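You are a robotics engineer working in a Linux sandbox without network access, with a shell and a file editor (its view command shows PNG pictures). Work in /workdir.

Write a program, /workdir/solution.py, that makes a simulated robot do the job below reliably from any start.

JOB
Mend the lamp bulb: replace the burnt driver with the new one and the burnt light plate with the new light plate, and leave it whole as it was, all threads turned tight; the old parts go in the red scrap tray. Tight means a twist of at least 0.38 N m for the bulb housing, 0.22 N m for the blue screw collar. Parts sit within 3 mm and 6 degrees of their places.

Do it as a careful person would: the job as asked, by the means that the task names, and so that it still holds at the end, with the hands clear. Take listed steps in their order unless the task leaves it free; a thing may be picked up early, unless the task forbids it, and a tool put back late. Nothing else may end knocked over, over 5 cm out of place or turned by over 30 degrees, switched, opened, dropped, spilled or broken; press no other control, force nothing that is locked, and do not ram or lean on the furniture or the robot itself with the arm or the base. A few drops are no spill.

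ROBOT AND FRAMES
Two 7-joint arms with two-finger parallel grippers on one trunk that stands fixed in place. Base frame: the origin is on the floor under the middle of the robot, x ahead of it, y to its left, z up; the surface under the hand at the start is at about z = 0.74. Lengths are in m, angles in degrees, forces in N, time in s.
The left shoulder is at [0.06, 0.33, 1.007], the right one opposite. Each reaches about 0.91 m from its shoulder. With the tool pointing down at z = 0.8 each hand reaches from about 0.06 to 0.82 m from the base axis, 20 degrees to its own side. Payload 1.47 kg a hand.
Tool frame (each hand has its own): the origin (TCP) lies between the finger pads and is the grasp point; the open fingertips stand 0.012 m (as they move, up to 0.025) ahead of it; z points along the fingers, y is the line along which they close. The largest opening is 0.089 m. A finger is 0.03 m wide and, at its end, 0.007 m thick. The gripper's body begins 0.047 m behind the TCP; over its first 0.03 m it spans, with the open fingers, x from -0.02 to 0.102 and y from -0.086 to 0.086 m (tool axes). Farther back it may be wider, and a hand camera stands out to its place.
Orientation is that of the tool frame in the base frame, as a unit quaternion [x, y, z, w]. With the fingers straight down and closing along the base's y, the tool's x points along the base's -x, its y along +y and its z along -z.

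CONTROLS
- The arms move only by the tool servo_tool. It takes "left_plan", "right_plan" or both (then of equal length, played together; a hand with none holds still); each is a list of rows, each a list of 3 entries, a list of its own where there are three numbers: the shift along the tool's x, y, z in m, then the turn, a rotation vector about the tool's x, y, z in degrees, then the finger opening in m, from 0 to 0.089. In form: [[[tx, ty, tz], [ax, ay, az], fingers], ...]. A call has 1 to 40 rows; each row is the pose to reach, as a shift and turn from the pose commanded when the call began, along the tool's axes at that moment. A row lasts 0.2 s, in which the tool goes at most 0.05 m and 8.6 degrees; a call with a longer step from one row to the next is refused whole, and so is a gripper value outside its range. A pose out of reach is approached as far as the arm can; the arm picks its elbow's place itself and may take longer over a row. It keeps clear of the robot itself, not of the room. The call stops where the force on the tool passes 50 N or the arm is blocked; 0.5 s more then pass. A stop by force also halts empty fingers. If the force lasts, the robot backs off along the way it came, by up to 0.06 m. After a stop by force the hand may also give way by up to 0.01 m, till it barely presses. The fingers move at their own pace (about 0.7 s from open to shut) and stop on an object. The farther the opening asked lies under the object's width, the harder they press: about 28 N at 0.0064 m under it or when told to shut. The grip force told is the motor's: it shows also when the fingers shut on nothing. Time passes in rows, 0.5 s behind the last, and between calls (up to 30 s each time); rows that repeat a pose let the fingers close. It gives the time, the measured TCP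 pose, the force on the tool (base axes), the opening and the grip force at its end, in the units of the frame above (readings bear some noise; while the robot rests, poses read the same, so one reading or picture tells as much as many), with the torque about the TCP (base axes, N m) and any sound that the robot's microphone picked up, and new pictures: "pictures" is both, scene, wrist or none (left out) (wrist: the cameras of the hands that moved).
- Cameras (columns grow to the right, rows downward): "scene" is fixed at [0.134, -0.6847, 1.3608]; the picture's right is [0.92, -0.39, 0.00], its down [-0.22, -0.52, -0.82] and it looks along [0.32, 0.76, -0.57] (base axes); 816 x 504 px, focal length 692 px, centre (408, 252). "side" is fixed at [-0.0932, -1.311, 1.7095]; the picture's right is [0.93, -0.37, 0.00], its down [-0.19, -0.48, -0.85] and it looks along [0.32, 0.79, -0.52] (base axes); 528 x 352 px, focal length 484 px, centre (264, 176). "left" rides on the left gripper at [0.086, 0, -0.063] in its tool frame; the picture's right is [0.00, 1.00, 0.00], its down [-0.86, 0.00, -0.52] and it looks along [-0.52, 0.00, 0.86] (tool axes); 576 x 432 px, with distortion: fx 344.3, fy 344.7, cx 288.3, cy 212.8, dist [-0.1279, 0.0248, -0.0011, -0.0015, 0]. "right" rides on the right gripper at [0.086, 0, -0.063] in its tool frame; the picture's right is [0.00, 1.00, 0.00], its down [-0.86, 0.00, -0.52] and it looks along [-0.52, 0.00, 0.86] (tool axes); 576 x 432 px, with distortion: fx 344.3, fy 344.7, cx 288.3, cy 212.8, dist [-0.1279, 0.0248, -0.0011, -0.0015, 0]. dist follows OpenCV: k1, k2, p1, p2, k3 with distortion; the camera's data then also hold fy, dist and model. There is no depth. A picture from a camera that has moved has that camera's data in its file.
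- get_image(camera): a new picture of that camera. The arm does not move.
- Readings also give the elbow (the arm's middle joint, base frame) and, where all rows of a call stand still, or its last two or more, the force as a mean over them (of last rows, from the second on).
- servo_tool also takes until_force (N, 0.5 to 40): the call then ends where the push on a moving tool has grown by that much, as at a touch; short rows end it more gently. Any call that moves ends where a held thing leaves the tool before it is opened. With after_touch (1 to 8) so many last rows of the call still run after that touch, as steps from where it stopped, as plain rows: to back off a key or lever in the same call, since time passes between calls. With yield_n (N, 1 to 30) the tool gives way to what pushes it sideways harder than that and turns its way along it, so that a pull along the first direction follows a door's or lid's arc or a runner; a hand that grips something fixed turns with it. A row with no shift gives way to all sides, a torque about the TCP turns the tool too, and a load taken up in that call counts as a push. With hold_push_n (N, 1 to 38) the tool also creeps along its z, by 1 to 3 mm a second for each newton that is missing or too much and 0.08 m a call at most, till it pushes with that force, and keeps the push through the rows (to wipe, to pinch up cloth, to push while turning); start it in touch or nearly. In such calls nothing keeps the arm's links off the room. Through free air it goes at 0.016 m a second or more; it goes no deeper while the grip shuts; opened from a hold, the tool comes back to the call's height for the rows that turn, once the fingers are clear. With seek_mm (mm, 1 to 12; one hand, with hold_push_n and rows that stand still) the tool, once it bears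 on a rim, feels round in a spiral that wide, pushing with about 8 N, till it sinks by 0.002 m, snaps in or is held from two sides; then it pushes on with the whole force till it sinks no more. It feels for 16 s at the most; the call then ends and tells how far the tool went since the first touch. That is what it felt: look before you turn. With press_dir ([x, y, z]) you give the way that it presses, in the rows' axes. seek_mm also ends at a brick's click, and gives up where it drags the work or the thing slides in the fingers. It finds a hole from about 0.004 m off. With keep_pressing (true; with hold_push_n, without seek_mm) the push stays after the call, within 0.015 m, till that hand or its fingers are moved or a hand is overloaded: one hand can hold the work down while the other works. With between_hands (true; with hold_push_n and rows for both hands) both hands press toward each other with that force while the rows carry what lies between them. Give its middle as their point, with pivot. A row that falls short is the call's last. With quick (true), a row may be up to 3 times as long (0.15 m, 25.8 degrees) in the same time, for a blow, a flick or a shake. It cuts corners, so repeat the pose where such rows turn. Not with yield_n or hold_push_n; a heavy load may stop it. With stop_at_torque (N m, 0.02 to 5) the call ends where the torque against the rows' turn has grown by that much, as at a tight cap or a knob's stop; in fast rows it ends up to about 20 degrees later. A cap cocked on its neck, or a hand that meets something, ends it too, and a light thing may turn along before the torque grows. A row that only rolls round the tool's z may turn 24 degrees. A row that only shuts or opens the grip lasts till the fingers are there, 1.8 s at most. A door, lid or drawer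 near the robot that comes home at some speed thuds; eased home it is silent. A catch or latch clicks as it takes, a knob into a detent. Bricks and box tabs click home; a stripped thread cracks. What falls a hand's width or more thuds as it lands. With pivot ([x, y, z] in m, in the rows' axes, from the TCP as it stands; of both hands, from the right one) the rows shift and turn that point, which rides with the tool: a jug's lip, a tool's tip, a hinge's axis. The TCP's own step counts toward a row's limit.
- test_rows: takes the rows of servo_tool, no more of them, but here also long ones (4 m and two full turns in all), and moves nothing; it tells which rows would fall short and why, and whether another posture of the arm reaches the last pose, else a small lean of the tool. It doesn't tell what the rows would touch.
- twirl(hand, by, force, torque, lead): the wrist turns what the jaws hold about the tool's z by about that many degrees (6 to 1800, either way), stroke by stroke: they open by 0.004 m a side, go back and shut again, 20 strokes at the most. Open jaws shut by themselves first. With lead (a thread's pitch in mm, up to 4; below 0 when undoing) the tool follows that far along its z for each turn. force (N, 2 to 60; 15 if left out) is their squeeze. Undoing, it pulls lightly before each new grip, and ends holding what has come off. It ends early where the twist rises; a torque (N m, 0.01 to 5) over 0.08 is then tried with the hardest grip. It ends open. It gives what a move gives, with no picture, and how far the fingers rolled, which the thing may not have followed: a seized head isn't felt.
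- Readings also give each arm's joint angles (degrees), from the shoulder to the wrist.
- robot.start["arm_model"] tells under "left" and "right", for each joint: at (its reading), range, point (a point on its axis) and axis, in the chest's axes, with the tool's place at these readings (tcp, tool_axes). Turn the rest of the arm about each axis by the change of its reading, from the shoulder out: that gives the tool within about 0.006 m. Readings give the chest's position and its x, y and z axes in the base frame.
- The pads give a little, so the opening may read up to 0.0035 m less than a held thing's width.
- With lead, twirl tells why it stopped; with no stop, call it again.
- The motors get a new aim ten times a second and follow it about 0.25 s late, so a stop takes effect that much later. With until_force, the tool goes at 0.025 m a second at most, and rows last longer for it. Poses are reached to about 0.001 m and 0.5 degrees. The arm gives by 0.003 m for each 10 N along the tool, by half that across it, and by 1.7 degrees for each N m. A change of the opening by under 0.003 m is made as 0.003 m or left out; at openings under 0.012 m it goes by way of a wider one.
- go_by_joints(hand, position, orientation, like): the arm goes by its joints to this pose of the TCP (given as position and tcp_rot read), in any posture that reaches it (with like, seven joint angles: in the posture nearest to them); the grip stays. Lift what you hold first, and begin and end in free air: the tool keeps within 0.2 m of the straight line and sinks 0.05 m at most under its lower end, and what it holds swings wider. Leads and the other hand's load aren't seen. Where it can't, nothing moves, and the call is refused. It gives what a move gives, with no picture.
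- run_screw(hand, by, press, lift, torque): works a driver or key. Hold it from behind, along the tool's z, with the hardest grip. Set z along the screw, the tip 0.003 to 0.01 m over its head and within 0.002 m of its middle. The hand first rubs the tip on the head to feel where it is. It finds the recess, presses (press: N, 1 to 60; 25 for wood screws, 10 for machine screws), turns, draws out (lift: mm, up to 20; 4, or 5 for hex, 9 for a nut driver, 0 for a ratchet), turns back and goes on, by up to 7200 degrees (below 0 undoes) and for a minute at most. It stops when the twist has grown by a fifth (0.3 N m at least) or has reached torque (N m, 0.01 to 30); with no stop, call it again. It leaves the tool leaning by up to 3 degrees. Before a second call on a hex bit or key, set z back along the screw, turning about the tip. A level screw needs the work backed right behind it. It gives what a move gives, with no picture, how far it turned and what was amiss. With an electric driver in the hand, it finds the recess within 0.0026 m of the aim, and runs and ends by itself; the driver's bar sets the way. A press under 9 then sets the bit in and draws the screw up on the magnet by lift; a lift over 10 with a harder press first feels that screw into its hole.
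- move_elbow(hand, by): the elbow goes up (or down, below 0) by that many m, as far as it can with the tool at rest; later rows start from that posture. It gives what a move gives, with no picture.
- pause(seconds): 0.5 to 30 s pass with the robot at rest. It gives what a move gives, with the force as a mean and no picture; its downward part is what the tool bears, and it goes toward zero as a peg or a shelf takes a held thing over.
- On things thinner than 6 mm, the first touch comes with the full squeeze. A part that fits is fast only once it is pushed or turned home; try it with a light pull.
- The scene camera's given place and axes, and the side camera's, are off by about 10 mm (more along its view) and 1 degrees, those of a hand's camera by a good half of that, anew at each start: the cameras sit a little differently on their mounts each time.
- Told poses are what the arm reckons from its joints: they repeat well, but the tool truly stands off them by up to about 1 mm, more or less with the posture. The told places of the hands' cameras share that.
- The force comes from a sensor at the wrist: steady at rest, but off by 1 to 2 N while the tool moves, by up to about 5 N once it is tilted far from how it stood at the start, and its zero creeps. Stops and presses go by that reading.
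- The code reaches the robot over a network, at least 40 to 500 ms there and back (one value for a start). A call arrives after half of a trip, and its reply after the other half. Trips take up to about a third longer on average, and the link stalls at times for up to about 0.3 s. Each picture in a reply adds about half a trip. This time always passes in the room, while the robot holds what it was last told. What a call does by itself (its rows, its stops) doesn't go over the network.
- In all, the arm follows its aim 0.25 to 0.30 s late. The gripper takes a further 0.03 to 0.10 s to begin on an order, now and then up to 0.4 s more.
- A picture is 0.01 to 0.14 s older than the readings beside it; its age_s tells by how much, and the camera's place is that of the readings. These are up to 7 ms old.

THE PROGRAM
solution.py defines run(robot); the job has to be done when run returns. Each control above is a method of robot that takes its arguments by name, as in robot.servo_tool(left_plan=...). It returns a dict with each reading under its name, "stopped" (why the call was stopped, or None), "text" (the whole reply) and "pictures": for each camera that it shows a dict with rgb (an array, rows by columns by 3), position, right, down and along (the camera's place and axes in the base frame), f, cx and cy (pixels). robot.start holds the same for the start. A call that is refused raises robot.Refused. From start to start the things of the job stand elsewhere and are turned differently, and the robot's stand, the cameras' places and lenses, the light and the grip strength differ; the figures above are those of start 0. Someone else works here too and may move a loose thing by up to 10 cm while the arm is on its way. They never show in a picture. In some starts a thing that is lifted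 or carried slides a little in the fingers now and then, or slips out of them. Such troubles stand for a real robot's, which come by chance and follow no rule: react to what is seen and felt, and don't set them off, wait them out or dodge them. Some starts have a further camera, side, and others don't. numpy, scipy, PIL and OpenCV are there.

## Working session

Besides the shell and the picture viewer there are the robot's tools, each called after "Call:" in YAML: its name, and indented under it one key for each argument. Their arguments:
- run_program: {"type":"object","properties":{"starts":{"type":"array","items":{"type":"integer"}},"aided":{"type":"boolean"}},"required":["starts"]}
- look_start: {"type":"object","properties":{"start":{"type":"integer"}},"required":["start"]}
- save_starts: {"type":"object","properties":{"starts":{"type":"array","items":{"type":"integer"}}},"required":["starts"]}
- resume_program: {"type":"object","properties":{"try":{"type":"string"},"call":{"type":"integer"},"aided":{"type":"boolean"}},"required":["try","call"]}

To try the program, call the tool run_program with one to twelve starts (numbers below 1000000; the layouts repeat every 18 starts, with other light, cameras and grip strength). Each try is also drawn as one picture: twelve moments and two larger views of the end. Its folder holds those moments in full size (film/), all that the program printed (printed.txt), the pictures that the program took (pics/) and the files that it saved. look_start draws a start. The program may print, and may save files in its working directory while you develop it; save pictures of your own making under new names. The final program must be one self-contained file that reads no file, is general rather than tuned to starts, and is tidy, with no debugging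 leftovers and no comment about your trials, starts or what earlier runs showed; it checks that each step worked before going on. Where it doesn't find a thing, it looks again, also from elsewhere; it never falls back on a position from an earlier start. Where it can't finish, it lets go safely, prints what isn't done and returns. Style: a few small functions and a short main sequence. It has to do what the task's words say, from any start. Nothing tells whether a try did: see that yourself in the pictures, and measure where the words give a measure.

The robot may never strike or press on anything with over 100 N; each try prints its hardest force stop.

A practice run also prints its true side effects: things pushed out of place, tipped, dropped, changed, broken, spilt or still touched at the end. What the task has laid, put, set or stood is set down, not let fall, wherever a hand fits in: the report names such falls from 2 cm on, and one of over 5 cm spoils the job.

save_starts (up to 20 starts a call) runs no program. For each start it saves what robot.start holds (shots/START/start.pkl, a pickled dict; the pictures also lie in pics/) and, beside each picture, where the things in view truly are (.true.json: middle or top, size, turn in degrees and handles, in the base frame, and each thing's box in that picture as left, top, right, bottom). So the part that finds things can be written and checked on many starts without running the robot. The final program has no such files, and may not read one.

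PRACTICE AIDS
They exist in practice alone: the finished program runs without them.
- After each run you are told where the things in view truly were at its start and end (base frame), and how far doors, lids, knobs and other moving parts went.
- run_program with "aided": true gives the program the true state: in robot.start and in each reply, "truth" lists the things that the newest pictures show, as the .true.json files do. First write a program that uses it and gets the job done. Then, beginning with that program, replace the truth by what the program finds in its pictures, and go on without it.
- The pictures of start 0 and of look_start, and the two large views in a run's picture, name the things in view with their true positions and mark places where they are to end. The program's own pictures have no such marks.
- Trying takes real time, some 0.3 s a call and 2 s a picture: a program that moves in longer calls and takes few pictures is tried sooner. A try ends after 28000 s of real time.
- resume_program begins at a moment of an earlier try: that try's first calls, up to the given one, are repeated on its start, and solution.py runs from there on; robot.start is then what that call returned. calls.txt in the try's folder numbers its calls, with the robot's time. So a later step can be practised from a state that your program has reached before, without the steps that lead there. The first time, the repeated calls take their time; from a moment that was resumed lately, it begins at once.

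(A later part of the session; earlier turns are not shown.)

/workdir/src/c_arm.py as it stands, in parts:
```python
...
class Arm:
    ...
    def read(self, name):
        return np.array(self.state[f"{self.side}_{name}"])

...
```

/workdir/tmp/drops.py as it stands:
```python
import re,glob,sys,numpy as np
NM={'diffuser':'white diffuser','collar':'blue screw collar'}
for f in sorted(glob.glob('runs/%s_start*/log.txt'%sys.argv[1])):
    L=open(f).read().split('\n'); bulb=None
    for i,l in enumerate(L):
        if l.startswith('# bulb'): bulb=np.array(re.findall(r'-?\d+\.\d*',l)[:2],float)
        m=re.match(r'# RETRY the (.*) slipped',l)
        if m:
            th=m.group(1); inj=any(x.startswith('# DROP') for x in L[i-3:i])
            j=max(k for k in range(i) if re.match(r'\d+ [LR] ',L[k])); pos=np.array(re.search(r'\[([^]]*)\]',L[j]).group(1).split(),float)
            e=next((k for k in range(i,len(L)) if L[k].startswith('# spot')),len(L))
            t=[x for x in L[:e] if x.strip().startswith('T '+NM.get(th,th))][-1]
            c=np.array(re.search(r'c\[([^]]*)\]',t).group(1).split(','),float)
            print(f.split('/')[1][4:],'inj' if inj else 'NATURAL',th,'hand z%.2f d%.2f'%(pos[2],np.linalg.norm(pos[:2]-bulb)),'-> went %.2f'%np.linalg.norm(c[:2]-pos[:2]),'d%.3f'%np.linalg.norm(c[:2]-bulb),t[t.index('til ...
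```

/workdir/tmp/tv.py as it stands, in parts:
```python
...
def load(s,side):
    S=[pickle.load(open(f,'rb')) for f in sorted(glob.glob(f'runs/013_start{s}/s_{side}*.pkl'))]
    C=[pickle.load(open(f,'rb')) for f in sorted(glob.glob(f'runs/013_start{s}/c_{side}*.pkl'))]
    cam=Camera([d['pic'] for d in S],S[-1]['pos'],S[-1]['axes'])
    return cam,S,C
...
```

```bash
cd /workdir; cat src/e_job.py src/z_dev.py
```

```text
# ---------------------------------------------------------------- handling parts

def grip_yaws(thing, pose, across=(0, 90, 180, 270)):
    return YAWS if thing.round else pose.yaw + np.array((0, 180) if pose.tip else across)


def grip_point(thing, pose, lean=0.0):
    return pose.at + ((0.004 if pose.tip else thing.hold) + abs(lean) / 5000) * UP


def by_the_head(pose):
    """The point, yaw and lean at which the hand takes a lying driver to stand it up."""
    return pose.at + turn("z", pose.yaw) @ [-0.014, 0, 0.007], pose.yaw, 25


class Handler:
    """Picking up and setting down. One arm works on the bulb; the other only hands things on."""

    def __init__(self, arms):
        self.bench = bench = Bench(arms)
        self.places = bench.places
        self.arm = min(arms, key=lambda arm: gap([bench.bulb, bench.places[TRAY].at], arm.shoulder).max())

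    def hover(self, arm, thing, yaw, lean=0.0):
        """Look at a thing from close by; it has to be about where it was."""
        known = self.places[thing]
        self.bench.take_turn(arm)
        views = [] if thing.round else arm.look_round(known.at)
        arm.travel(known.at + 0.07 * UP, yaw, lean)
        seen = self.bench.spot(thing, views + [arm.look()])
        if not seen or gap(seen.at, known.at) > 0.02 or seen.tip != known.tip:
            raise Retry(f"the {thing.name} is not where it was")
        return seen

    def reach_for(self, arm, thing, p, yaw, lean=0.0):
        """Come down over a thing on the table and grip it."""
        arm.travel(p + 0.06 * UP, yaw, lean)
        arm.fingers(thing.width + 0.03)
        if arm.lower(p, step=0.004, force=4) > 0.004:
            raise Retry(f"the fingers came down on something beside the {thing.name}")
        arm.seize(thing, self.places.pop(thing))

    def set_down(self, arm, spot, yaw, lean):
        """Lower what the hand holds till it rests, let go and leave upward."""
        thing, p = arm.held, spot - arm.load.at
        arm.travel(p + 0.035 * UP, yaw, lean)
        over = arm.lower(p, beyond=0.008)
        note("set down", thing.name, over)  #DEV
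        if over > 0.016:
            raise Retry(f"something is in the way of the {thing.name}")
        self.places[thing] = replace(arm.load, at=spot, yaw=arm.load.yaw + yaw)
        arm.let_go()

    def park(self, arm):
        """Set what the hand holds down on a free spot, where the working arm can take it up again."""
        def merit(option):
            (room, spot), yaw = option
            margins = [0.02, bench.ease(arm, spot - load.at, yaw, arm.load_lean)]
            if load.tip:
                margins.append(bench.ease(self.arm, *by_the_head(Pose(spot, load.yaw + yaw))))
            return room + 2 * min(margins) - abs(wrapped(yaw - arm.heading(spot, 150))) / 1e5
        bench, load = self.bench, arm.load
        for _ in range(4):
            (_, spot), yaw = max(product(bench.free_spots({arm, self.arm}), YAWS), key=merit)
            note("park", spot, yaw - arm.heading(spot), _, bench.ease(arm, spot - load.at, yaw, arm.load_lean))  #DEV
            arm.travel(at_height(spot, CLEAR), yaw)
            if np.isin(arm.look().sample(GRID)[gap(GRID, spot) < 0.045], (WOOD, HIDDEN)).mean() > 0.9:
                return self.set_down(arm, spot, yaw, arm.load_lean)
            bench.room = np.minimum(bench.room, gap(GRID, spot) - 0.045)
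        raise Retry(f"there is no room for the {arm.held.name}")

    def shift(self, thing):
        """Fetch a thing from an awkward place to a free spot, with whichever arm gets at it best."""
        def way(arm):
            pose = self.places[thing]
            return self.bench.way(arm, grip_point(thing, pose), grip_yaws(thing, pose), but=thing)
        arm = max(self.bench.arms, key=lambda arm: way(arm)[0] + 0.01 * (arm is self.arm))
        pose = self.hover(arm, thing, *way(arm)[1:])
        _, yaw, lean = way(arm)
        note("shift", arm.side, way(arm))  #DEV
        self.reach_for(arm, thing, grip_point(thing, pose, lean), yaw, lean)
        self.park(arm)

    def stand_up(self, thing):
        """Take a lying driver with a leaning hand, and tip it a quarter turn onto its foot."""
        arm = self.arm
        note("stand up", self.bench.ease(arm, *by_the_head(self.places[thing]), but=thing))  #DEV
        if self.bench.ease(arm, *by_the_head(self.places[thing]), but=thing) < 0.005:
            self.shift(thing)
        pose = self.hover(arm, thing, self.places[thing].yaw)
        self.reach_for(arm, thing, *by_the_head(pose))
        arm.load, arm.load_lean = Pose(-0.039 * UP, pose.roll), arm.lean - 90
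        self.park(arm)

    def pick(self, thing):
        """Take a part from the table, centred in the fingers by two grips at right angles."""
        def way():
            pose = self.places[thing]
            return self.bench.way(arm, grip_point(thing, pose), grip_yaws(thing, pose, (90, 270)), [0], (0, 45, 90), thing)
        arm = self.arm
        if self.places[thing].tip:
            self.stand_up(thing)
        note("pick", thing.name, way())  #DEV
        if way()[0] < 0.005:
            self.shift(thing)
        pose = self.hover(arm, thing, way()[1] + 90)
        yaw = way()[1]
        self.reach_for(arm, thing, grip_point(thing, pose), yaw + 90)
        pose = replace(pose, at=at_height(arm.pos, pose.at[2]))
        arm.fingers(thing.width + 0.025)
        arm.go(grip_point(thing, pose), yaw, 0)
        arm.seize(thing, pose)
        note("offset", (grip_point(thing, pose) - arm.pos) @ arm.axes)  #DEV

    def find_tray(self):
        arm, bench = self.arm, self.bench
        return bench.spot(TRAY, [arm.look()]) or bench.spot(TRAY, arm.look_round(arm.pos)) or bench.search(TRAY)

    def put_in_tray(self):
        """Set what the hand holds down in the emptier half of the tray."""
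        arm, bench, thing = self.arm, self.bench, self.arm.held
        for _ in range(4):
            tray = self.places[TRAY]
            halves = [tray.at + turn("z", tray.yaw) @ [x, 0, TRAY_FLOOR] for x in (0.03, -0.03)]
            spot = max(halves, key=lambda half: gap(half, self.places.get(OLD_PLATE, Pose(arm.shoulder)).at))
            _, yaw, lean = bench.way(arm, spot - arm.load.at, but=TRAY)
            bench.take_turn(arm).travel(at_height(spot, CLEAR), yaw, lean)
            if gap(self.find_tray().at, tray.at) < 0.012:
                self.set_down(arm, spot, yaw, lean)
                self.find_tray()
                if bench.in_tray(spot):
                    return
                break
        raise Retry(f"the tray moved away from under the {thing.name}")

    def recover(self, thing):
        """After a mishap: empty the hand, back off, and see where the thing is now."""
        arm = min(self.bench.arms, key=lambda arm: (not arm.held, arm.pos[2]))
        if arm.held:
            self.park(arm)
        arm.let_go(0.004)
        peek(arm)  #DEV
        loose = self.places.pop(thing, None) or gap(arm.pos, self.bench.bulb) > 0.03
        if not self.bench.spot(thing, arm.look_round(arm.pos)) and loose:
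            self.bench.search(thing)


# ---------------------------------------------------------------- the job

class Mender(Handler):
    """The steps. Each starts from wherever its part is, so that it can be tried again."""

    def __init__(self, arms):
        super().__init__(arms)
        self.upset = None
        self.arm.travel(self.bench.bulb + 0.195 * UP, self.arm.heading(self.bench.bulb, 100))
        self.bench.bulb = refine([self.arm.look()], BULB, Pose(self.bench.bulb)).at
        note("bulb", self.bench.bulb)  #DEV

    def persist(self, step, thing):
        for attempt in range(7):
            try:
                note("==== step", step.__name__, thing.name)  #DEV
                if attempt:
                    self.upset = thing
                    self.recover(thing)
                return step(self, thing)
            except Retry as trouble:
                print(trouble)
                note("RETRY", trouble)  #DEV
        raise Failed(f"the {thing.name} keeps giving trouble")

    def in_bulb(self, thing, over=0.0):
        return self.bench.bulb + (thing.seat + thing.hold + over) * UP

    def grip_in_bulb(self, thing):
        """The fingers go into the housing for a seated driver, and stop on its rim for one that may lean."""
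        arm = self.bench.take_turn(self.arm)
        arm.rise()
        arm.fingers(thing.width + (NARROW if thing is OLD_DRIVER and thing is not self.upset else 0.03))
        arm.travel(self.in_bulb(thing, 0.035), self.bench.base_yaw + 90)
        over = arm.lower(self.in_bulb(thing), step=0.004, force=4)
        if over > 0.012:
            raise Retry(f"the fingers came down on the {thing.name}")
        if over > 0.002:
            arm.go(arm.pos + 0.002 * UP)
        arm.seize(thing, Pose(self.in_bulb(thing, -thing.hold), self.bench.base_yaw))

    def regrip_collar(self, height, by):
        self.arm.fingers(0.078)
        self.arm.go(self.in_bulb(COLLAR, height), self.arm.heading(self.bench.bulb, by), 0)
        self.arm.seize(COLLAR)

    def feel_axis(self, collar):
        """The fixed collar draws the hand that grips it onto the bulb's axis."""
        arm, bench = self.arm, self.bench
        self.grip_in_bulb(collar)
        for by in (180, 90, None):
            across = arm.axes[:, 1] * [1, 1, 0]
            bench.bulb = bench.bulb + across * (across @ (arm.pos - bench.bulb))
            note("axis", bench.bulb)  #DEV
            if by:
                self.regrip_collar(0, by + bench.base_yaw - arm.heading(bench.bulb))
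        arm.let_go()

    def unscrew(self):
        arm = self.arm
        for stroke in range(8):
            self.regrip_collar(stroke * PITCH * 2 / 3, 55)
            arm.move(self.in_bulb(COLLAR, (stroke + 1) * PITCH * 2 / 3), arm.yaw + 240, twist=15)
            if stroke >= 4 and not arm.move(arm.pos + 0.012 * UP, step=0.002, until_force=5):
                return

    def lift_out(self, thing):
        arm = self.arm
        self.grip_in_bulb(thing)
        if thing is COLLAR:
            self.unscrew()
        if arm.move(self.in_bulb(thing, 0.024), step=0.003, until_force=8 if thing is COLLAR else 40):
            arm.let_go(NARROW)
            raise Retry(f"the {thing.name} does not come off")
        arm.rise()

    def take_off(self, thing):
        if thing not in self.places:
            self.lift_out(thing)
            self.park(self.arm)

    def scrap(self, thing):
        if thing not in self.places:
            self.lift_out(thing)
        elif self.bench.in_tray(self.places[thing].at):
            return
        else:
            self.pick(thing)
        self.put_in_tray()

    def seat(self, thing, rest=0.0):
        """Fetch a part and lower it onto its seat, where it rests so high over its final place."""
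        arm = self.arm
        self.take_off(thing)
        self.pick(thing)
        yaw = arm.heading(self.bench.bulb, 180) if thing.round else self.bench.base_yaw - arm.load.yaw
        p = self.in_bulb(thing, rest)
        arm.travel(self.in_bulb(thing, 0.03), yaw)
        over = arm.lower(p, beyond=0.004)
        note("put in", thing.name, over, arm.pos - self.bench.bulb)  #DEV
        if over > 0.002:
            arm.stay(hold_push_n=6, seek_mm=5)
            note("after seek", arm.pos[2] - p[2], arm.pos - self.bench.bulb)  #DEV
        if arm.pos[2] - p[2] > 0.002:
            peek(arm)  #DEV
            raise Retry(f"the {thing.name} did not go in")

    def put_in(self, thing):
        self.seat(thing)
        self.arm.let_go(NARROW if thing is NEW_DRIVER else 0.02)

    def screw_on(self, collar):
        arm, height = self.arm, 3 * PITCH
        self.seat(collar, height)
        for _ in range(9):
            yaw, by = arm.yaw, arm.yaw - arm.heading(self.bench.bulb, 55)
            stopped = arm.move(self.in_bulb(collar, height - PITCH * by / 360), yaw - by, twist=8, stop_at_torque=0.12)
            height -= PITCH * (yaw - arm.yaw) / 360
            if stopped:
                break
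            self.regrip_collar(height, 295)
        note("collar height", height)  #DEV
        arm.fingers(0.078)
        slack = arm.read("wrist_torque")[2]
        self.regrip_collar(0, 200)
        while height < 0.002 and arm.yaw > arm.heading(self.bench.bulb, 80):
            arm.move(self.in_bulb(collar), arm.yaw - 4)
            if arm.read("wrist_torque")[2] - slack > TIGHT:
                return arm.let_go()
        arm.let_go()
        raise Retry("the collar did not screw home")

    def snap_on(self, diffuser):
        arm = self.arm
        arm.sounds = ""
        self.seat(diffuser, 0.001)
        arm.let_go()
        top = self.bench.bulb + (diffuser.seat + diffuser.height) * UP
        arm.rise(top[2] + 0.015)
        arm.fingers(0.01)
        arm.lower(top, beyond=0.003)
        for _ in range(25):
            if "snap" in arm.sounds or arm.read("contact_force")[2] > 43 or arm.move(arm.ordered[0] - 0.002 * UP):
                break
        arm.rise(top[2] + 0.03)
        if "snap" not in arm.sounds:
            raise Retry("the diffuser did not snap on")


STEPS = [(Mender.take_off, DIFFUSER), (Mender.feel_axis, COLLAR), (Mender.take_off, COLLAR),
         (Mender.scrap, OLD_PLATE), (Mender.take_off, CUP), (Mender.scrap, OLD_DRIVER),
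         (Mender.put_in, NEW_DRIVER), (Mender.put_in, CUP), (Mender.put_in, NEW_PLATE),
         (Mender.screw_on, COLLAR), (Mender.snap_on, DIFFUSER)]


def run(robot):
    robot = Logged(robot)  #DEV
    arms = [Arm(robot, "right"), Arm(robot, "left")]
    steps, mender = list(STEPS), None
    try:
        mender = Mender(arms)
        while steps:
            mender.persist(*steps[0])
            del steps[0]
        print("The bulb is mended.")
    except Failed as trouble:
        print(f"Stopped: {trouble}.")
        print("Not done:", ", ".join(f"{step.__name__.replace('_', ' ')} {thing.name}" for step, thing in steps))
    for arm in arms:
        with suppress(Failed):
            if arm.held:
                mender.park(arm)
            arm.let_go(0.004)
            arm.withdraw()


import time as _time, pickle as _pickle
_log = open("log.txt", "a", buffering=1)
np.set_printoptions(precision=4, suppress=True, linewidth=200)


def _fmt(x):
    if isinstance(x, (float, np.floating)): return "%.4f" % x
    if isinstance(x, tuple): return "(" + " ".join(_fmt(y) for y in x) + ")"
    if isinstance(x, dict): return " ".join("%s:%s" % (k, _fmt(v)) for k, v in x.items())
    return str(x)


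def note(*a):
    print("#", *[_fmt(x) for x in a], _time.strftime("@%H:%M", _time.gmtime()) if a[0] == "==== step" else "", file=_log)


def peek(arm):
    arm.picture(); arm.robot.get_image(camera="scene")


class Logged:
    def __init__(self, robot):
        self.r, self.start, self.Refused, self.n, self.seen, self.last = robot, robot.start, robot.Refused, 0, {}, {}
        self.truth(robot.start)

    def truth(self, reply):
        for t in reply.get("truth") or []:
            if "centre" not in t or abs(t["centre"][1]) > 0.55: continue
            s = "%s c%s yaw %s tilt %s z%s" % (t["name"], t["centre"], t["yaw"], t.get("tilt"), t.get("foot_top_z"))
            if self.seen.get(t["name"]) != s:
                self.seen[t["name"]] = s
                print("      T", s, file=_log)

    def __getattr__(self, name):
        def call(**kw):
            reply = getattr(self.r, name)(**kw)
            self.n += 1
            if name == "get_image":
                print("%d image %s" % (self.n, kw["camera"]), file=_log)
                if kw["camera"] != "scene":
                    _pickle.dump(dict(pic=reply["pictures"][kw["camera"]], truth=reply.get("truth"), side=kw["camera"], state=self.last),
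                                 open("p%03d.pkl" % self.n, "wb"))
            else:
                self.last = {k: v for k, v in reply.items() if k not in ("pictures", "truth", "text")}
                side = kw.get("hand") or ("left" if "left_plan" in kw else "right")
                g = lambda k: np.array(reply[side + "_" + k])
                A = Rotation.from_quat(g("tcp_rot")).as_matrix()
                extra = [l[:110] for l in reply["text"].split("\n") if not l.startswith(("left_", "right_", "chest", "time_s", "left joints", "right joints"))]
                opts = {k: v for k, v in kw.items() if not k.endswith("plan") and k != "hand"}
                print("%d %s t%.0f %s n%d %s y%.1f l%.1f F%s T%s o%.4f g%.0f j%s" % (
                    self.n, side[0].upper(), reply["time_s"], "" if name == "servo_tool" else name, len(kw.get(side + "_plan", [])), g("position"),
                    bearing(A[:, 1]) - 90, np.degrees(np.arctan2(-A[2, 0], -A[2, 2])), g("contact_force").tolist(), g("wrist_torque").tolist(),
                    g("opening"), g("finger_force"), g("joint angles")[4:].round().astype(int).tolist()), _fmt(opts), *extra, file=_log)
            self.truth(reply)
            return reply
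        return call
```

```bash
cd /workdir; python3 tmp/drops.py 018 2>&1 | cut -c1-220 | head -70; cat tmp/x_drop.py; cat tmp/t_spot.py; cat tmp/lg.sh
```

```text
start1 inj diffuser hand z0.93 d0.13 -> went 0.55 d0.578 tilt 180 z[0.0, 0.048] | Pose(at=array([ 0.7778, -0.1872, 0.74 ]), yaw=0.0, tip=0, roll=0, score=np.float64(0. [ 0.965 -0.411]
start1 inj collar hand z0.80 d0.17 -> went 0.01 d0.154 tilt 0 z[0.74, 0.773] | Pose(at=array([ 0.5493, -0.054 , 0.74 ]), yaw=0.0, tip=0, roll=0, score=np.float64(0. [ 0.55  -0.053]
start1 inj burnt light plate hand z0.93 d0.13 -> went 0.05 d0.083 tilt 162 z[0.733, 0.765] | Pose(at=array([0.5841, 0.1266, 0.74 ]), yaw=0.0, tip=0, roll=0, score=np.float64(1.0) [0.592 0.134]
start15 inj burnt light plate hand z0.93 d0.14 -> went 0.06 d0.076 tilt 0 z[0.74, 0.754] | Pose(at=array([0.4613, 0.044 , 0.74 ]), yaw=0.0, tip=0, roll=0, score=np.float64(1.0) [0.463 0.044]
start16 inj diffuser hand z0.93 d0.16 -> went 0.10 d0.206 tilt 174 z[0.737, 0.793] | Pose(at=array([ 0.3159, -0.1931, 0.74 ]), yaw=0.0, tip=0, roll=0, score=np.float64(0. [ 0.318 -0.181]
start16 inj burnt driver hand z0.93 d0.15 -> went 0.08 d0.088 tilt 90 z[0.74, 0.758] | Pose(at=array([0.5151, 0.0079, 0.74 ]), yaw=109.5, tip=90, roll=90, score=np.float64( [0.513 0.008]
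start16 inj new driver hand z0.93 d0.04 -> went 0.10 d0.085 tilt 90 z[0.74, 0.754] | Pose(at=array([ 0.559 , -0.1257, 0.74 ]), yaw=66.0, tip=0, roll=0, score=np.float64(0 [ 0.572 -0.118]
start16 inj cooling cup hand z0.93 d0.14 -> went 0.07 d0.105 tilt 180 z[0.717, 0.74] | Pose(at=array([ 0.2424, -0.0961, 0.74 ]), yaw=0.0, tip=0, roll=0, score=np.float64(0. [0.473 0.024]
start17 inj cooling cup hand z0.93 d0.20 -> went 0.03 d0.172 tilt 0 z[0.74, 0.763] | Pose(at=array([0.602, 0.052, 0.74 ]), yaw=0.0, tip=0, roll=0, score=np.float64(0.8834 [0.603 0.053]
start17 inj new driver hand z0.93 d0.00 -> went 0.25 d0.249 tilt 90 z[0.74, 0.758] | not seen [ 0.342 -0.277]
start18 inj cooling cup hand z0.93 d0.32 -> went 0.03 d0.291 tilt 126 z[0.729, 0.797] | Pose(at=array([0.3021, 0.1781, 0.74 ]), yaw=0.0, tip=0, roll=0, score=np.float64(0.60 [0.297 0.173]
start18 inj new driver hand z0.93 d0.00 -> went 0.01 d0.008 tilt 33 z[0.801, 0.856] | not seen [ 0.451 -0.081]
start2 inj diffuser hand z0.80 d0.17 -> went 0.05 d0.213 tilt 90 z[0.738, 0.801] | Pose(at=array([0.3328, 0.0055, 0.74 ]), yaw=0.0, tip=0, roll=0, score=np.float64(0.81 [0.334 0.008]
start2 inj cooling cup hand z0.93 d0.17 -> went 0.11 d0.260 tilt 0 z[0.74, 0.763] | Pose(at=array([0.3135, 0.0898, 0.74 ]), yaw=0.0, tip=0, roll=0, score=np.float64(0.87 [0.314 0.091]
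start2 inj new driver hand z0.93 d0.13 -> went 0.07 d0.113 tilt 90 z[0.74, 0.754] | Pose(at=array([ 0.4399, -0.0776, 0.74 ]), yaw=268.5, tip=90, roll=0, score=np.float64 [ 0.441 -0.076]
start24 inj cooling cup hand z0.93 d0.21 -> went 0.02 d0.233 tilt 180 z[0.717, 0.74] | Pose(at=array([0.8485, 0.2399, 0.74 ]), yaw=0.0, tip=0, roll=0, score=np.float64(0.61 [ 0.444 -0.049]
start24 inj burnt driver hand z0.93 d0.00 -> went 0.08 d0.080 tilt 90 z[0.74, 0.754] | Pose(at=array([0.5685, 0.0447, 0.74 ]), yaw=309.0, tip=90, roll=180, score=np.float64 [0.569 0.044]
start25 inj diffuser hand z0.80 d0.17 -> went 0.18 d0.285 tilt 0 z[0.0, 0.048] | Pose(at=array([0.7036, 0.393 , 0.74 ]), yaw=0.0, tip=0, roll=0, score=np.float64(0.45 [ 0.316 -0.247]
start25 inj burnt driver hand z0.84 d0.23 -> went 0.04 d0.192 tilt 61 z[0.744, 0.781] | Pose(at=array([0.4336, 0.078 , 0.744 ]), yaw=339.0, tip=90, roll=0, score=np.float64( [0.435 0.078]
start25 inj new driver hand z0.93 d0.19 -> went 0.20 d0.221 tilt 90 z[0.74, 0.754] | Pose(at=array([ 0.3305, -0.1287, 0.74 ]), yaw=19.5, tip=90, roll=180, score=np.float6 [ 0.332 -0.134]
start25 inj new light plate hand z0.93 d0.21 -> went 0.11 d0.143 tilt 26 z[0.736, 0.777] | Pose(at=array([ 0.5739, -0.2213, 0.74 ]), yaw=0.0, tip=0, roll=0, score=np.float64(0. [ 0.567 -0.22 ]
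start26 inj diffuser hand z0.93 d0.12 -> went 0.01 d0.119 tilt 180 z[0.74, 0.788] | Pose(at=array([0.474 , 0.0254, 0.74 ]), yaw=0.0, tip=0, roll=0, score=np.float64(0.81 [0.476 0.03 ]
start26 inj collar hand z0.93 d0.04 -> went 0.20 d0.241 tilt 180 z[0.74, 0.773] | Pose(at=array([0.3777, 0.1287, 0.74 ]), yaw=0.0, tip=0, roll=0, score=np.float64(0.63 [0.379 0.127]
start26 inj burnt driver hand z0.93 d0.18 -> went 0.09 d0.249 tilt 121 z[0.744, 0.782] | Pose(at=array([0.3376, 0.2143, 0.74 ]), yaw=84.0, tip=90, roll=0, score=np.float64(0. [0.665 0.259]
start30 inj diffuser hand z0.93 d0.12 -> went 0.23 d0.349 tilt 114 z[0.721, 0.81] | Pose(at=array([0.2034, 0.446 , 0.74 ]), yaw=0.0, tip=0, roll=0, score=np.float64(0.63 [ 0.177 -0.251]
start30 inj burnt light plate hand z0.81 d0.16 -> went 0.00 d0.160 tilt 0 z[0.744, 0.758] | Pose(at=array([0.3939, 0.1218, 0.744 ]), yaw=0.0, tip=0, roll=0, score=np.float64(0.9 [0.393 0.121]
start30 inj cooling cup hand z0.93 d0.27 -> went 0.06 d0.213 tilt 0 z[0.74, 0.763] | Pose(at=array([ 0.3259, -0.2046, 0.74 ]), yaw=0.0, tip=0, roll=0, score=np.float64(0. [ 0.326 -0.205]
start30 inj burnt driver hand z0.93 d0.15 -> went 0.07 d0.086 tilt 90 z[0.74, 0.754] | Pose(at=array([ 0.4345, -0.1971, 0.74 ]), yaw=292.5, tip=90, roll=180, score=np.float [0.457 0.056]
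start30 inj new driver hand z0.93 d0.14 -> went 0.03 d0.163 tilt 90 z[0.74, 0.754] | Pose(at=array([ 0.5446, -0.1591, 0.74 ]), yaw=150.75, tip=90, roll=0, score=np.float6 [ 0.545 -0.16 ]
start30 inj cooling cup hand z0.90 d0.21 -> went 0.01 d0.223 tilt 0 z[0.74, 0.763] | Pose(at=array([ 0.316, -0.211, 0.74 ]), yaw=0.0, tip=0, roll=0, score=np.float64(0.94 [ 0.316 -0.21 ]
start30 inj new light plate hand z0.90 d0.18 -> went 0.00 d0.181 tilt 0 z[0.74, 0.754] | Pose(at=array([ 0.2668, -0.0153, 0.74 ]), yaw=0.0, tip=0, roll=0, score=np.float64(0. [ 0.266 -0.015]
start4 inj diffuser hand z0.93 d0.17 -> went 0.09 d0.114 tilt 90 z[0.734, 0.803] | Pose(at=array([0.5538, 0.1323, 0.74 ]), yaw=0.0, tip=0, roll=0, score=np.float64(0.82 [0.55  0.132]
start4 inj burnt light plate hand z0.81 d0.17 -> went 0.01 d0.164 tilt 0 z[0.744, 0.758] | Pose(at=array([0.5635, 0.212 , 0.744 ]), yaw=0.0, tip=0, roll=0, score=np.float64(0.9 [0.563 0.212]
start4 inj burnt driver hand z0.93 d0.07 -> went 0.09 d0.099 tilt 90 z[0.74, 0.754] | Pose(at=array([0.5485, 0.0789, 0.74 ]), yaw=198.0, tip=90, roll=180, score=np.float64 [0.547 0.08 ]
start4 inj new driver hand z0.93 d0.28 -> went 0.16 d0.235 tilt 90 z[0.74, 0.754] | Pose(at=array([0.4147, 0.0129, 0.74 ]), yaw=90.0, tip=90, roll=180, score=np.float64( [0.417 0.015]
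start4 NATURAL new driver hand z0.93 d0.28 -> went 0.00 d0.279 tilt 0 z[0.74, 0.79] | Pose(at=array([ 0.4619, -0.1394, 0.74 ]), yaw=252.0, tip=0, roll=0, score=np.float64( [ 0.461 -0.14 ]
start4 inj cooling cup hand z0.90 d0.17 -> went 0.01 d0.170 tilt 0 z[0.74, 0.763] | Pose(at=array([ 0.5347, -0.0591, 0.74 ]), yaw=0.0, tip=0, roll=0, score=np.float64(0. [ 0.534 -0.059]
start4 inj new light plate hand z0.93 d0.05 -> went 0.14 d0.181 tilt 0 z[0.74, 0.754] | Pose(at=array([ 0.7829, -0.0479, 0.74 ]), yaw=0.0, tip=0, roll=0, score=np.float64(0. [ 0.782 -0.049]
start5 inj burnt driver hand z0.93 d0.21 -> went 0.05 d0.173 tilt 90 z[0.74, 0.758] | Pose(at=array([0.4231, 0.1442, 0.74 ]), yaw=-15.0, tip=90, roll=90, score=np.float64( [0.424 0.143]
start5 inj new driver hand z0.93 d0.23 -> went 0.03 d0.207 tilt 90 z[0.74, 0.758] | Pose(at=array([ 0.392 , -0.2296, 0.74 ]), yaw=84.0, tip=90, roll=90, score=np.float64 [ 0.392 -0.229]
start5 inj diffuser hand z0.93 d0.02 -> went 0.31 d0.333 tilt 180 z[0.74, 0.788] | Pose(at=array([ 0.6099, -0.1974, 0.74 ]), yaw=0.0, tip=0, roll=0, score=np.float64(0. [ 0.112 -0.04 ]
import random as _random
_arms = []
_init = Arm.__init__
def _new_init(self, robot, side):
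    _init(self, robot, side); _arms.append(self)
Arm.__init__ = _new_init
_rng = _random.Random()
_plan = {"left": None}
_persist = Mender.persist
P = {"new driver": 1.0, "burnt driver": 0.6}
def persist(self, step, thing):
    _plan["left"] = _rng.uniform(0.03, 0.33) if step.__name__ != "feel_axis" and _rng.random() < P.get(thing.name, 0.35) else None
    _persist(self, step, thing)
Mender.persist = persist
_getattr = Logged.__getattr__
def getattr_(self, name):
    call = _getattr(self, name)
    if name != "servo_tool": return call
    def wrapped_call(**kw):
        arm = next(a for a in _arms if a.side + "_plan" in kw)
        rows = kw[arm.side + "_plan"]
        if arm.held and _plan["left"] is not None and len(kw) == 1:
            last = np.zeros(3)
            for k, row in enumerate(rows):
                d = np.linalg.norm(np.array(row[0]) - last); last = np.array(row[0])
                if d > 0.004: _plan["left"] -= d
                if _plan["left"] < 0:
                    _plan["left"] = None
                    kw[arm.side + "_plan"] = rows[:k + 1] + [[r[0], r[1], min(arm.held.width + 0.02, 0.089)] for r in (rows + rows[-1:] * 2)[k + 1:k + 3]]
                    reply = call(**kw)
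                    note("DROP", arm.held.name, np.array(reply[arm.side + "_position"]))
                    reply = dict(reply); reply["stopped"] = "the held thing left the tool"
                    return reply
        return call(**kw)
    return wrapped_call
Logged.__getattr__ = getattr_
import sys,time
exec(open('/workdir/tmp/lp.py').read().replace("p['pos']=np.array(st[s+'_position']); p['axes']=Rotation.from_quat(st[s+'_tcp_rot']).as_matrix();","p['axes']=Rotation.from_quat(st[s+'_tcp_rot']).as_matrix(); p['pos']=np.array(st[s+'_position'])+.025*p['axes'][:,2];"))
exec(open('/workdir/src/c_arm.py').read()+open('/workdir/src/d_bench.py').read())
np.set_printoptions(precision=4,suppress=True,linewidth=200)
def note(*a): print('  ',*a)
def bench(places={}):
    b=Bench.__new__(Bench); b.places=dict(places); b.fixed=[]; return b
def V(P,ks): return [P[k]['cam'].view(P[k]['pic']) for k in ks]
def T(P,k,name): return [(t['centre'],t['yaw'],t['tilt']) for t in P[k]['truth'] if t['name']==name]
#!/bin/bash
# lg.sh RUN [from-pattern] [to-pattern] : compact log
f=$(ls -d /workdir/runs/$1*|head -1)/log.txt
if [ -n "$2" ]; then sed -n "/$2/,/${3:-XXXX}/p" $f; else grep '^#' $f; fi | sed -E 's/stopped in row ([0-9]+) \([a-z]+ hand\): the force on the tool changed.*/TOUCH\1/; s/until_force:/uf/; s/ +/ /g; s/\[ /[/g; s/ \]/]/g; s/0\.0000 0\.0000 /- /g; s/, /,/g; s/([^0-9])0\./\1./g; s/ j\[[^]]*\]//' | cut -c1-${W:-170}
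```

```bash
cd /workdir; python3 - <<'E'
import json,glob,collections
c=collections.Counter()
for d in sorted(glob.glob('shots/*')):
    names=set()
    for f in glob.glob(d+'/pics/*.true.json'):
        j=json.load(open(f))
        for t in (j if isinstance(j,list) else j.get('things',[])):
            names.add((t['name']))
    c.update(names)
print(c)
f=glob.glob('shots/0/pics/*scene.true.json')[0]
print(open(f).read()[:2500])
E
ls runs | tail -15
```

```text
Counter({'bulb housing': 18, 'blue screw collar': 18, 'new driver': 18, 'bulb scrap': 18, 'white diffuser': 18, 'new light plate': 18, 'red scrap tray': 17, 'leaflet': 8})
{"time_s": 0.0, "things": [{"name": "new driver", "centre": [0.504, -0.166, 0.765], "size": [0.018, 0.014, 0.05], "yaw": -88.0, "tilt": 0, "foot_top_z": [0.74, 0.79], "box": [517, 354, 538, 395]}, {"name": "new light plate", "centre": [0.371, -0.225, 0.747], "size": [0.047, 0.045, 0.014], "yaw": -137.0, "tilt": 0, "foot_top_z": [0.74, 0.754], "box": [429, 442, 471, 478]}, {"name": "bulb housing", "centre": [0.445, -0.08, 0.798], "size": [0.052, 0.052, 0.072], "yaw": -90.0, "tilt": 0, "foot_top_z": [0.762, 0.834], "box": [433, 314, 474, 340]}, {"name": "blue screw collar", "centre": [0.445, -0.08, 0.842], "size": [0.059, 0.058, 0.033], "yaw": -90.0, "tilt": 0, "foot_top_z": [0.826, 0.859], "box": [429, 286, 480, 322]}, {"name": "white diffuser", "centre": [0.445, -0.08, 0.877], "size": [0.058, 0.057, 0.048], "yaw": -90.0, "tilt": 0, "foot_top_z": [0.853, 0.901], "box": [431, 247, 480, 304]}, {"name": "bulb scrap", "top": [0.334, 0.086, 0.744], "size": [0.144, 0.114], "yaw": -93.0}, {"name": "red scrap tray", "centre": [0.334, 0.086, 0.754], "size": [0.15, 0.12, 0.028], "yaw": -93.0, "tilt": 0, "foot_top_z": [0.74, 0.768], "box": [277, 255, 385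, 345]}, {"name": "leaflet", "centre": [0.653, -0.01, 0.873], "size": [0.42, 0.193, 0.265], "yaw": -81.0, "tilt": 0, "foot_top_z": [0.74, 1.005], "box": [425, 65, 757, 405]}]}
017_start7
017_start8
017_start9
018_start1
018_start15
018_start16
018_start17
018_start18
018_start2
018_start24
018_start25
018_start26
018_start30
018_start4
018_start5
```

View /workdir/start0/pics/000_scene.png

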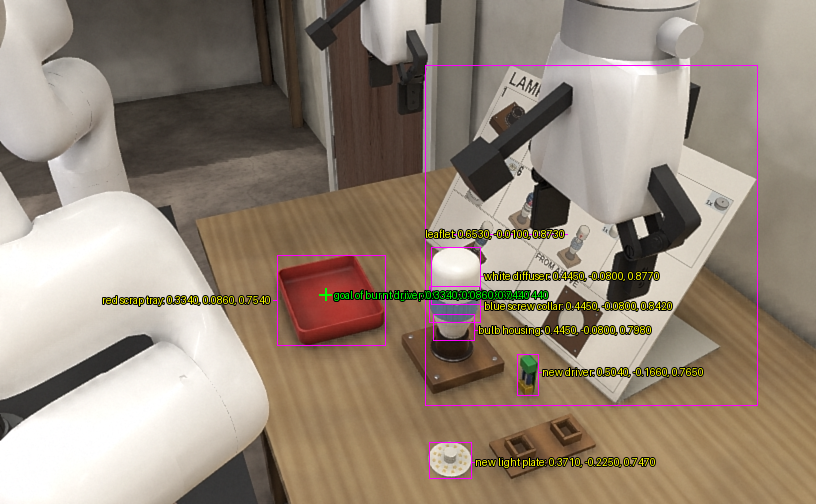

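```bash
cd /workdir; python3 - <<'E'
import cv2,glob,numpy as np
ims=[cv2.imread(f) for f in sorted(glob.glob('runs/018_*/room.png'))]
print(len(ims),ims[0].shape)
rows=[np.hstack(ims[i:i+4]) for i in range(0,12,4)]
cv2.imwrite('tmp/a.png',np.vstack(rows))
E
python3 - <<'E'
import json,glob
for s in range(18):
    d={}
    for f in glob.glob(f'/workdir/shots/{s}/pics/*.true.json'):
        for t in json.load(open(f))['things']:
            d[t['name']]=t
    g=lambda n:(d[n].get('centre') or d[n].get('top'))[:2] if n in d else None
    print(s,'bulb',g('bulb housing'),'tray',g('bulb scrap'),'drv',g('new driver'),'plate',g('new light plate'),'leaf',g('leaflet'),d.get('leaflet',{}).get('yaw'))
E
```

```text
12 (200, 240, 3)
0 bulb [0.445, -0.08] tray [0.334, 0.086] drv [0.504, -0.166] plate [0.371, -0.225] leaf [0.653, -0.01] -81.0
1 bulb [0.645, 0.07] tray [0.524, 0.248] drv [0.467, 0.024] plate [0.669, -0.201] leaf None None
2 bulb [0.545, -0.03] tray [0.608, 0.239] drv [0.44, -0.205] plate [0.614, -0.293] leaf None None
3 bulb [0.495, -0.03] tray [0.491, 0.236] drv [0.563, -0.116] plate [0.419, -0.155] leaf None None
4 bulb [0.645, 0.07] tray [0.559, 0.242] drv [0.637, -0.21] plate [0.761, 0.078] leaf None None
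5 bulb [0.445, -0.03] tray [0.486, 0.259] drv [0.389, -0.235] plate [0.494, 0.057] leaf [0.702, -0.024] -93.0
6 bulb [0.645, 0.07] tray [0.722, 0.222] drv [0.547, -0.11] plate [0.523, -0.179] leaf None None
7 bulb [0.545, -0.08] tray [0.422, 0.136] drv [0.642, -0.153] plate [0.478, -0.284] leaf None None
8 bulb [0.595, 0.02] tray [0.611, 0.228] drv [0.504, -0.033] plate [0.578, -0.236] leaf None None
9 bulb [0.545, -0.08] tray [0.521, 0.152] drv [0.516, 0.019] plate [0.416, -0.13] leaf None None
10 bulb [0.495, -0.03] tray [0.477, 0.146] drv [0.299, -0.183] plate [0.571, -0.301] leaf None None
11 bulb [0.495, -0.08] tray [0.406, 0.096] drv [0.557, 0.035] plate [0.353, -0.132] leaf [0.701, 0.014] -88.0
12 bulb [0.445, -0.03] tray [0.392, 0.153] drv [0.544, -0.133] plate [0.269, -0.012] leaf [0.693, 0.035] -94.0
13 bulb [0.645, 0.07] tray [0.591, 0.253] drv [0.651, -0.206] plate [0.484, -0.098] leaf None None
14 bulb [0.445, -0.13] tray [0.337, 0.074] drv [0.347, -0.255] plate [0.435, -0.233] leaf [0.636, -0.042] -103.0
15 bulb [0.445, -0.03] tray [0.448, 0.171] drv [0.457, -0.138] plate [0.357, -0.161] leaf [0.706, 0.104] -98.0
16 bulb [0.495, -0.08] tray [0.406, 0.173] drv [0.565, -0.186] plate [0.344, -0.201] leaf [0.728, -0.012] -85.0
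17 bulb [0.495, -0.08] tray [0.47, 0.195] drv [0.343, -0.203] plate [0.547, 0.031] leaf [0.783, -0.166] -93.0
```

View /workdir/tmp/a.png

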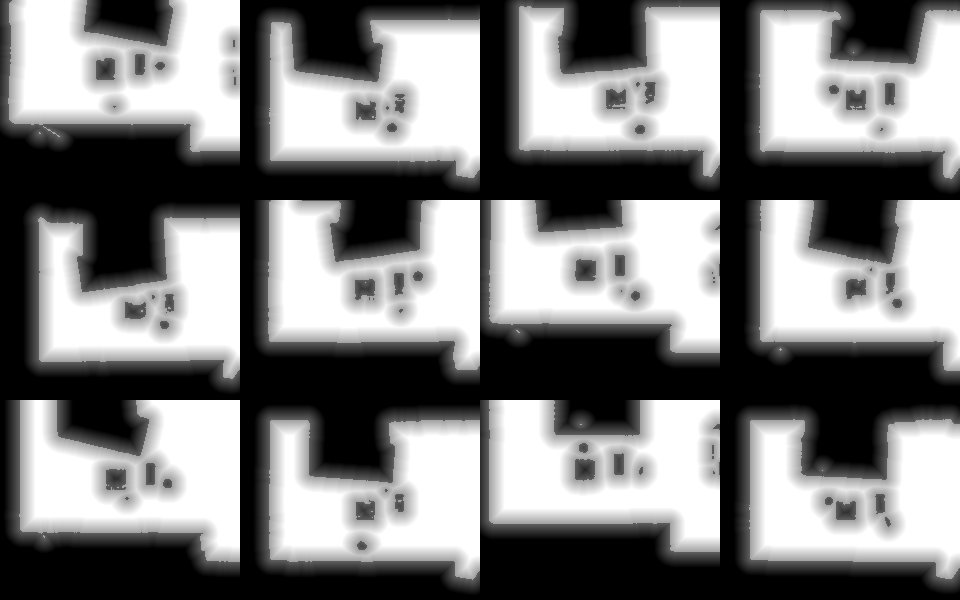

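```bash
cd /workdir; for r in 017_start4 018_start4; do echo == $r; grep -n "left the tool" runs/$r/log.txt | cut -c1-60; done; n=$(grep -n "left the tool" runs/017_start4/log.txt | head -1 | cut -d: -f1); sed -n "$((n-4)),$((n+6))p" runs/017_start4/log.txt | cut -c1-260;  n=$(grep -n "left the tool" runs/018_start4/log.txt | head -1 | cut -d: -f1); sed -n "$((n-4)),$((n+6))p" runs/018_start4/log.txt | cut -c1-260; grep -l "left the tool" runs/*/log.txt
```

```text
== 017_start4
248:159 R t257  n12 [ 0.6355 -0.2094  0.9305] y-225.3 l-0.0 
== 018_start4
510:332 L t567  n5 [ 0.4604 -0.1391  0.9296] y-195.7 l-0.1 F
860:550 L t931  n2 [0.5429 0.1287 0.7695] y-75.0 l-0.1 F[-0.
      T new driver c[0.637, -0.21, 0.765] yaw 44.0 tilt 1 z[0.74, 0.79]
# free spot [ 0.44 -0.01  0.74] 0.0650 
158 R t257  n5 [ 0.6357 -0.2094  0.9305] y-225.8 l-0.0 F[-0.3, 0.3, -0.2] T[-0.05, -0.05, -0.01] o0.0097 g3 j[-9, 66, 64]  heard: thud
      T new driver c[0.635, -0.21, 0.8] yaw 44.0 tilt 0 z[0.775, 0.825]
159 R t257  n12 [ 0.6355 -0.2094  0.9305] y-225.3 l-0.0 F[-0.3, 0.4, -0.4] T[-0.06, -0.06, -0.01] o0.0036 g0 j[-9, 66, 63]  stopped in row 1 (right hand): the held thing left the tool; the commanded pose is now the measured one
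      T new driver c[0.655, -0.208, 0.766] yaw 54.0 tilt 45 z[0.74, 0.791]
# RETRY the new driver slipped out of the fingers 
160 image right
      T new driver c[0.671, -0.206, 0.754] yaw 89.0 tilt 85 z[0.74, 0.767]
161 image scene
      T new driver c[0.674, -0.206, 0.754] yaw 91.0 tilt 88 z[0.742, 0.766]
330 L t565  n6 [ 0.4603 -0.1398  0.8008] y-195.6 l-0.1 F[0.2, 0.0, -0.6] T[0.0, 0.02, 0.0] o0.0389 g0 j[80, 87, -2] 
331 L t566  n2 [ 0.4603 -0.1397  0.8007] y-195.7 l-0.1 F[-0.1, -0.3, -0.5] T[0.03, -0.01, 0.01] o0.0141 g26 j[80, 87, -2] 
      T new driver c[0.46, -0.14, 0.765] yaw 164.0 tilt 1 z[0.74, 0.79]
# offset [-0.0004 -0.0004 -0.0003] 
332 L t567  n5 [ 0.4604 -0.1391  0.9296] y-195.7 l-0.1 F[-0.1, 0.1, -0.5] T[-0.03, -0.01, 0.0] o0.0040 g0 j[72, 98, 1]  heard: thud stopped in row 5 (left hand): the held thing left the tool; the commanded pose is now the measured one
      T new driver c[0.457, -0.137, 0.767] yaw 165.0 tilt 10 z[0.74, 0.793]
# RETRY the new driver slipped out of the fingers 
# ==== step put_in new driver @04:53
333 L t568  n2 [ 0.4606 -0.1391  0.9296] y-195.7 l-0.1 F[-0.2, 0.1, -0.7] T[-0.03, -0.03, 0.0] o0.0080 g0 j[72, 98, 1] 
      T new driver c[0.461, -0.14, 0.765] yaw 165.0 tilt 0 z[0.74, 0.79]
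334 L t570  n2 [ 0.4606 -0.139   0.9295] y-195.7 l-0.1 F[-0.3, -0.1, -0.4] T[0.01, -0.04, 0.0] o0.0888 g0 j[72, 98, 1] 
runs/017_start4/log.txt
runs/018_start4/log.txt
```

```bash
cd /workdir; cp -r src src_v2; cat tmp/sub.py; cat tmp/t_all.py; cat tmp/lp.py
```

```text
def sub(f,a,b):
    f='/workdir/src/'+f; s=open(f).read(); assert a in s,(f,a); open(f,'w').write(s.replace(a,b))
exec(open('/workdir/tmp/t_spot.py').read())
from multiprocessing import Pool
NAMES={'cooling cup':CUP,'white diffuser':DIFFUSER,'new light plate':NEW_PLATE,'blue screw collar':COLLAR,'new driver':NEW_DRIVER}
def note(*a): pass
def one(run):
    P=pics(run); ks=list(P)[:6]; views=V(P,ks); b=bench(); out=[run]
    tr={}
    for k in list(P)[::-1]:
        for t in P[k]['truth']: tr[t['name']]=t
    for th,n in ((BULB,'bulb housing'),(TRAY,'red scrap tray'),(NEW_DRIVER,'new driver'),(NEW_PLATE,'new light plate')):
        p=b.spot(th,views); out.append('%s %s'%(th.name[:5], p and '%.1f/%.2f'%(1000*gap(p.at,tr[n]['centre']),p.score)+(' y%d t%d'%(wrapped(p.yaw-tr[n]['yaw']),p.tip) if th is NEW_DRIVER else '')))
    for n,th in NAMES.items():
        for k in P:
            t=T(P,k,n)
            if t and t[0][0][2]<.77 and gap(P[k]['pos'],t[0][0])<.02 and P[k]['pos'][2]<.82 and th.round:
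                v=V(P,[k]); p=refine(v,th,Pose(at_height(t[0][0],.74))); out.append('%s %.1f/%.2f'%(n[:5],1000*gap(p.at,t[0][0]),p.score)); break
    k=before(run,'set down burnt driver')
    if k:
        k=k[0]; b.spot(TRAY,V(P,[k])); p=b.spot(OLD_PLATE,V(P,[k])); out.append('old %s'%(p and '%.1f/%.2f'%(1000*gap(p.at,T(P,k,'burnt light plate')[0][0]),p.score)))
    return ' | '.join(out)
if __name__=='__main__':
    for r in Pool(6).map(one,['017_start%d'%s for s in range(3,15)]): print(r)
import sys,glob,pickle,os,re
sys.path.insert(0,'/workdir/tmp')
exec(open('/workdir/src/a_head.py').read()+open('/workdir/src/b_vision.py').read())
from mont import mont
PAL=np.array([[0,0,0],[90,150,190],[255,255,255],[255,80,0],[0,200,0],[0,255,255],[0,0,255],[30,30,30],[120,0,120]],np.uint8)
def pics(run):
    d=glob.glob('/workdir/runs/'+run)[0]; out={}; first={}; cams={}
    for f in sorted(glob.glob(d+'/p*.pkl')):
        p=pickle.load(open(f,'rb')); s=p['side']; st=p['state']
        p['axes']=Rotation.from_quat(st[s+'_tcp_rot']).as_matrix(); p['pos']=np.array(st[s+'_position'])+.025*p['axes'][:,2]; p['opening']=st[s+'_opening']
        p['yaw']=bearing(p['axes'][:,1])-90
        first.setdefault(s,[]).append(p)
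        if len(first[s])==3: cams[s]=Camera([q['pic'] for q in first[s]],p['pos'],p['axes'])
        out[int(os.path.basename(f)[1:4])]=p
    for p in out.values(): p['cam']=cams.get(p['side'])
    return out
def before(run,tag):
    d=glob.glob('/workdir/runs/'+run)[0]; n=None; r=[]
    for l in open(d+'/log.txt'):
        m=re.match(r'(\d+) image (left|right)',l)
        if m: n=int(m.group(1))
        if l.startswith('# '+tag): r.append(n)
    return r
def panel(p,pieces,size=330):
    v=p['cam'].view(p['pic']); rgb=cv2.undistort(p['pic']['rgb'],lens(p['pic']),np.array(p['pic']['dist'],float))[...,::-1].copy()
    px=np.concatenate([v.project(q) for _,q in pieces]); c=(px.min(0)+px.max(0))/2; h=np.ptp(px,axis=0).max()/2*1.3+5; k=size/2/h
    M=np.array([[-k,0,size/2+k*c[0]],[0,-k,size/2+k*c[1]]])
    a=cv2.warpAffine(rgb,M,(size,size),flags=cv2.INTER_CUBIC); b=cv2.warpAffine(PAL[v.colours],M,(size,size),flags=cv2.INTER_NEAREST)
    for _,q in pieces:
        o=cv2.convexHull((v.project(q)@M[:,:2].T+M[:,2]).astype(np.int32)); cv2.polylines(b,[o],True,(255,0,255),1)
    return [a,b]
```

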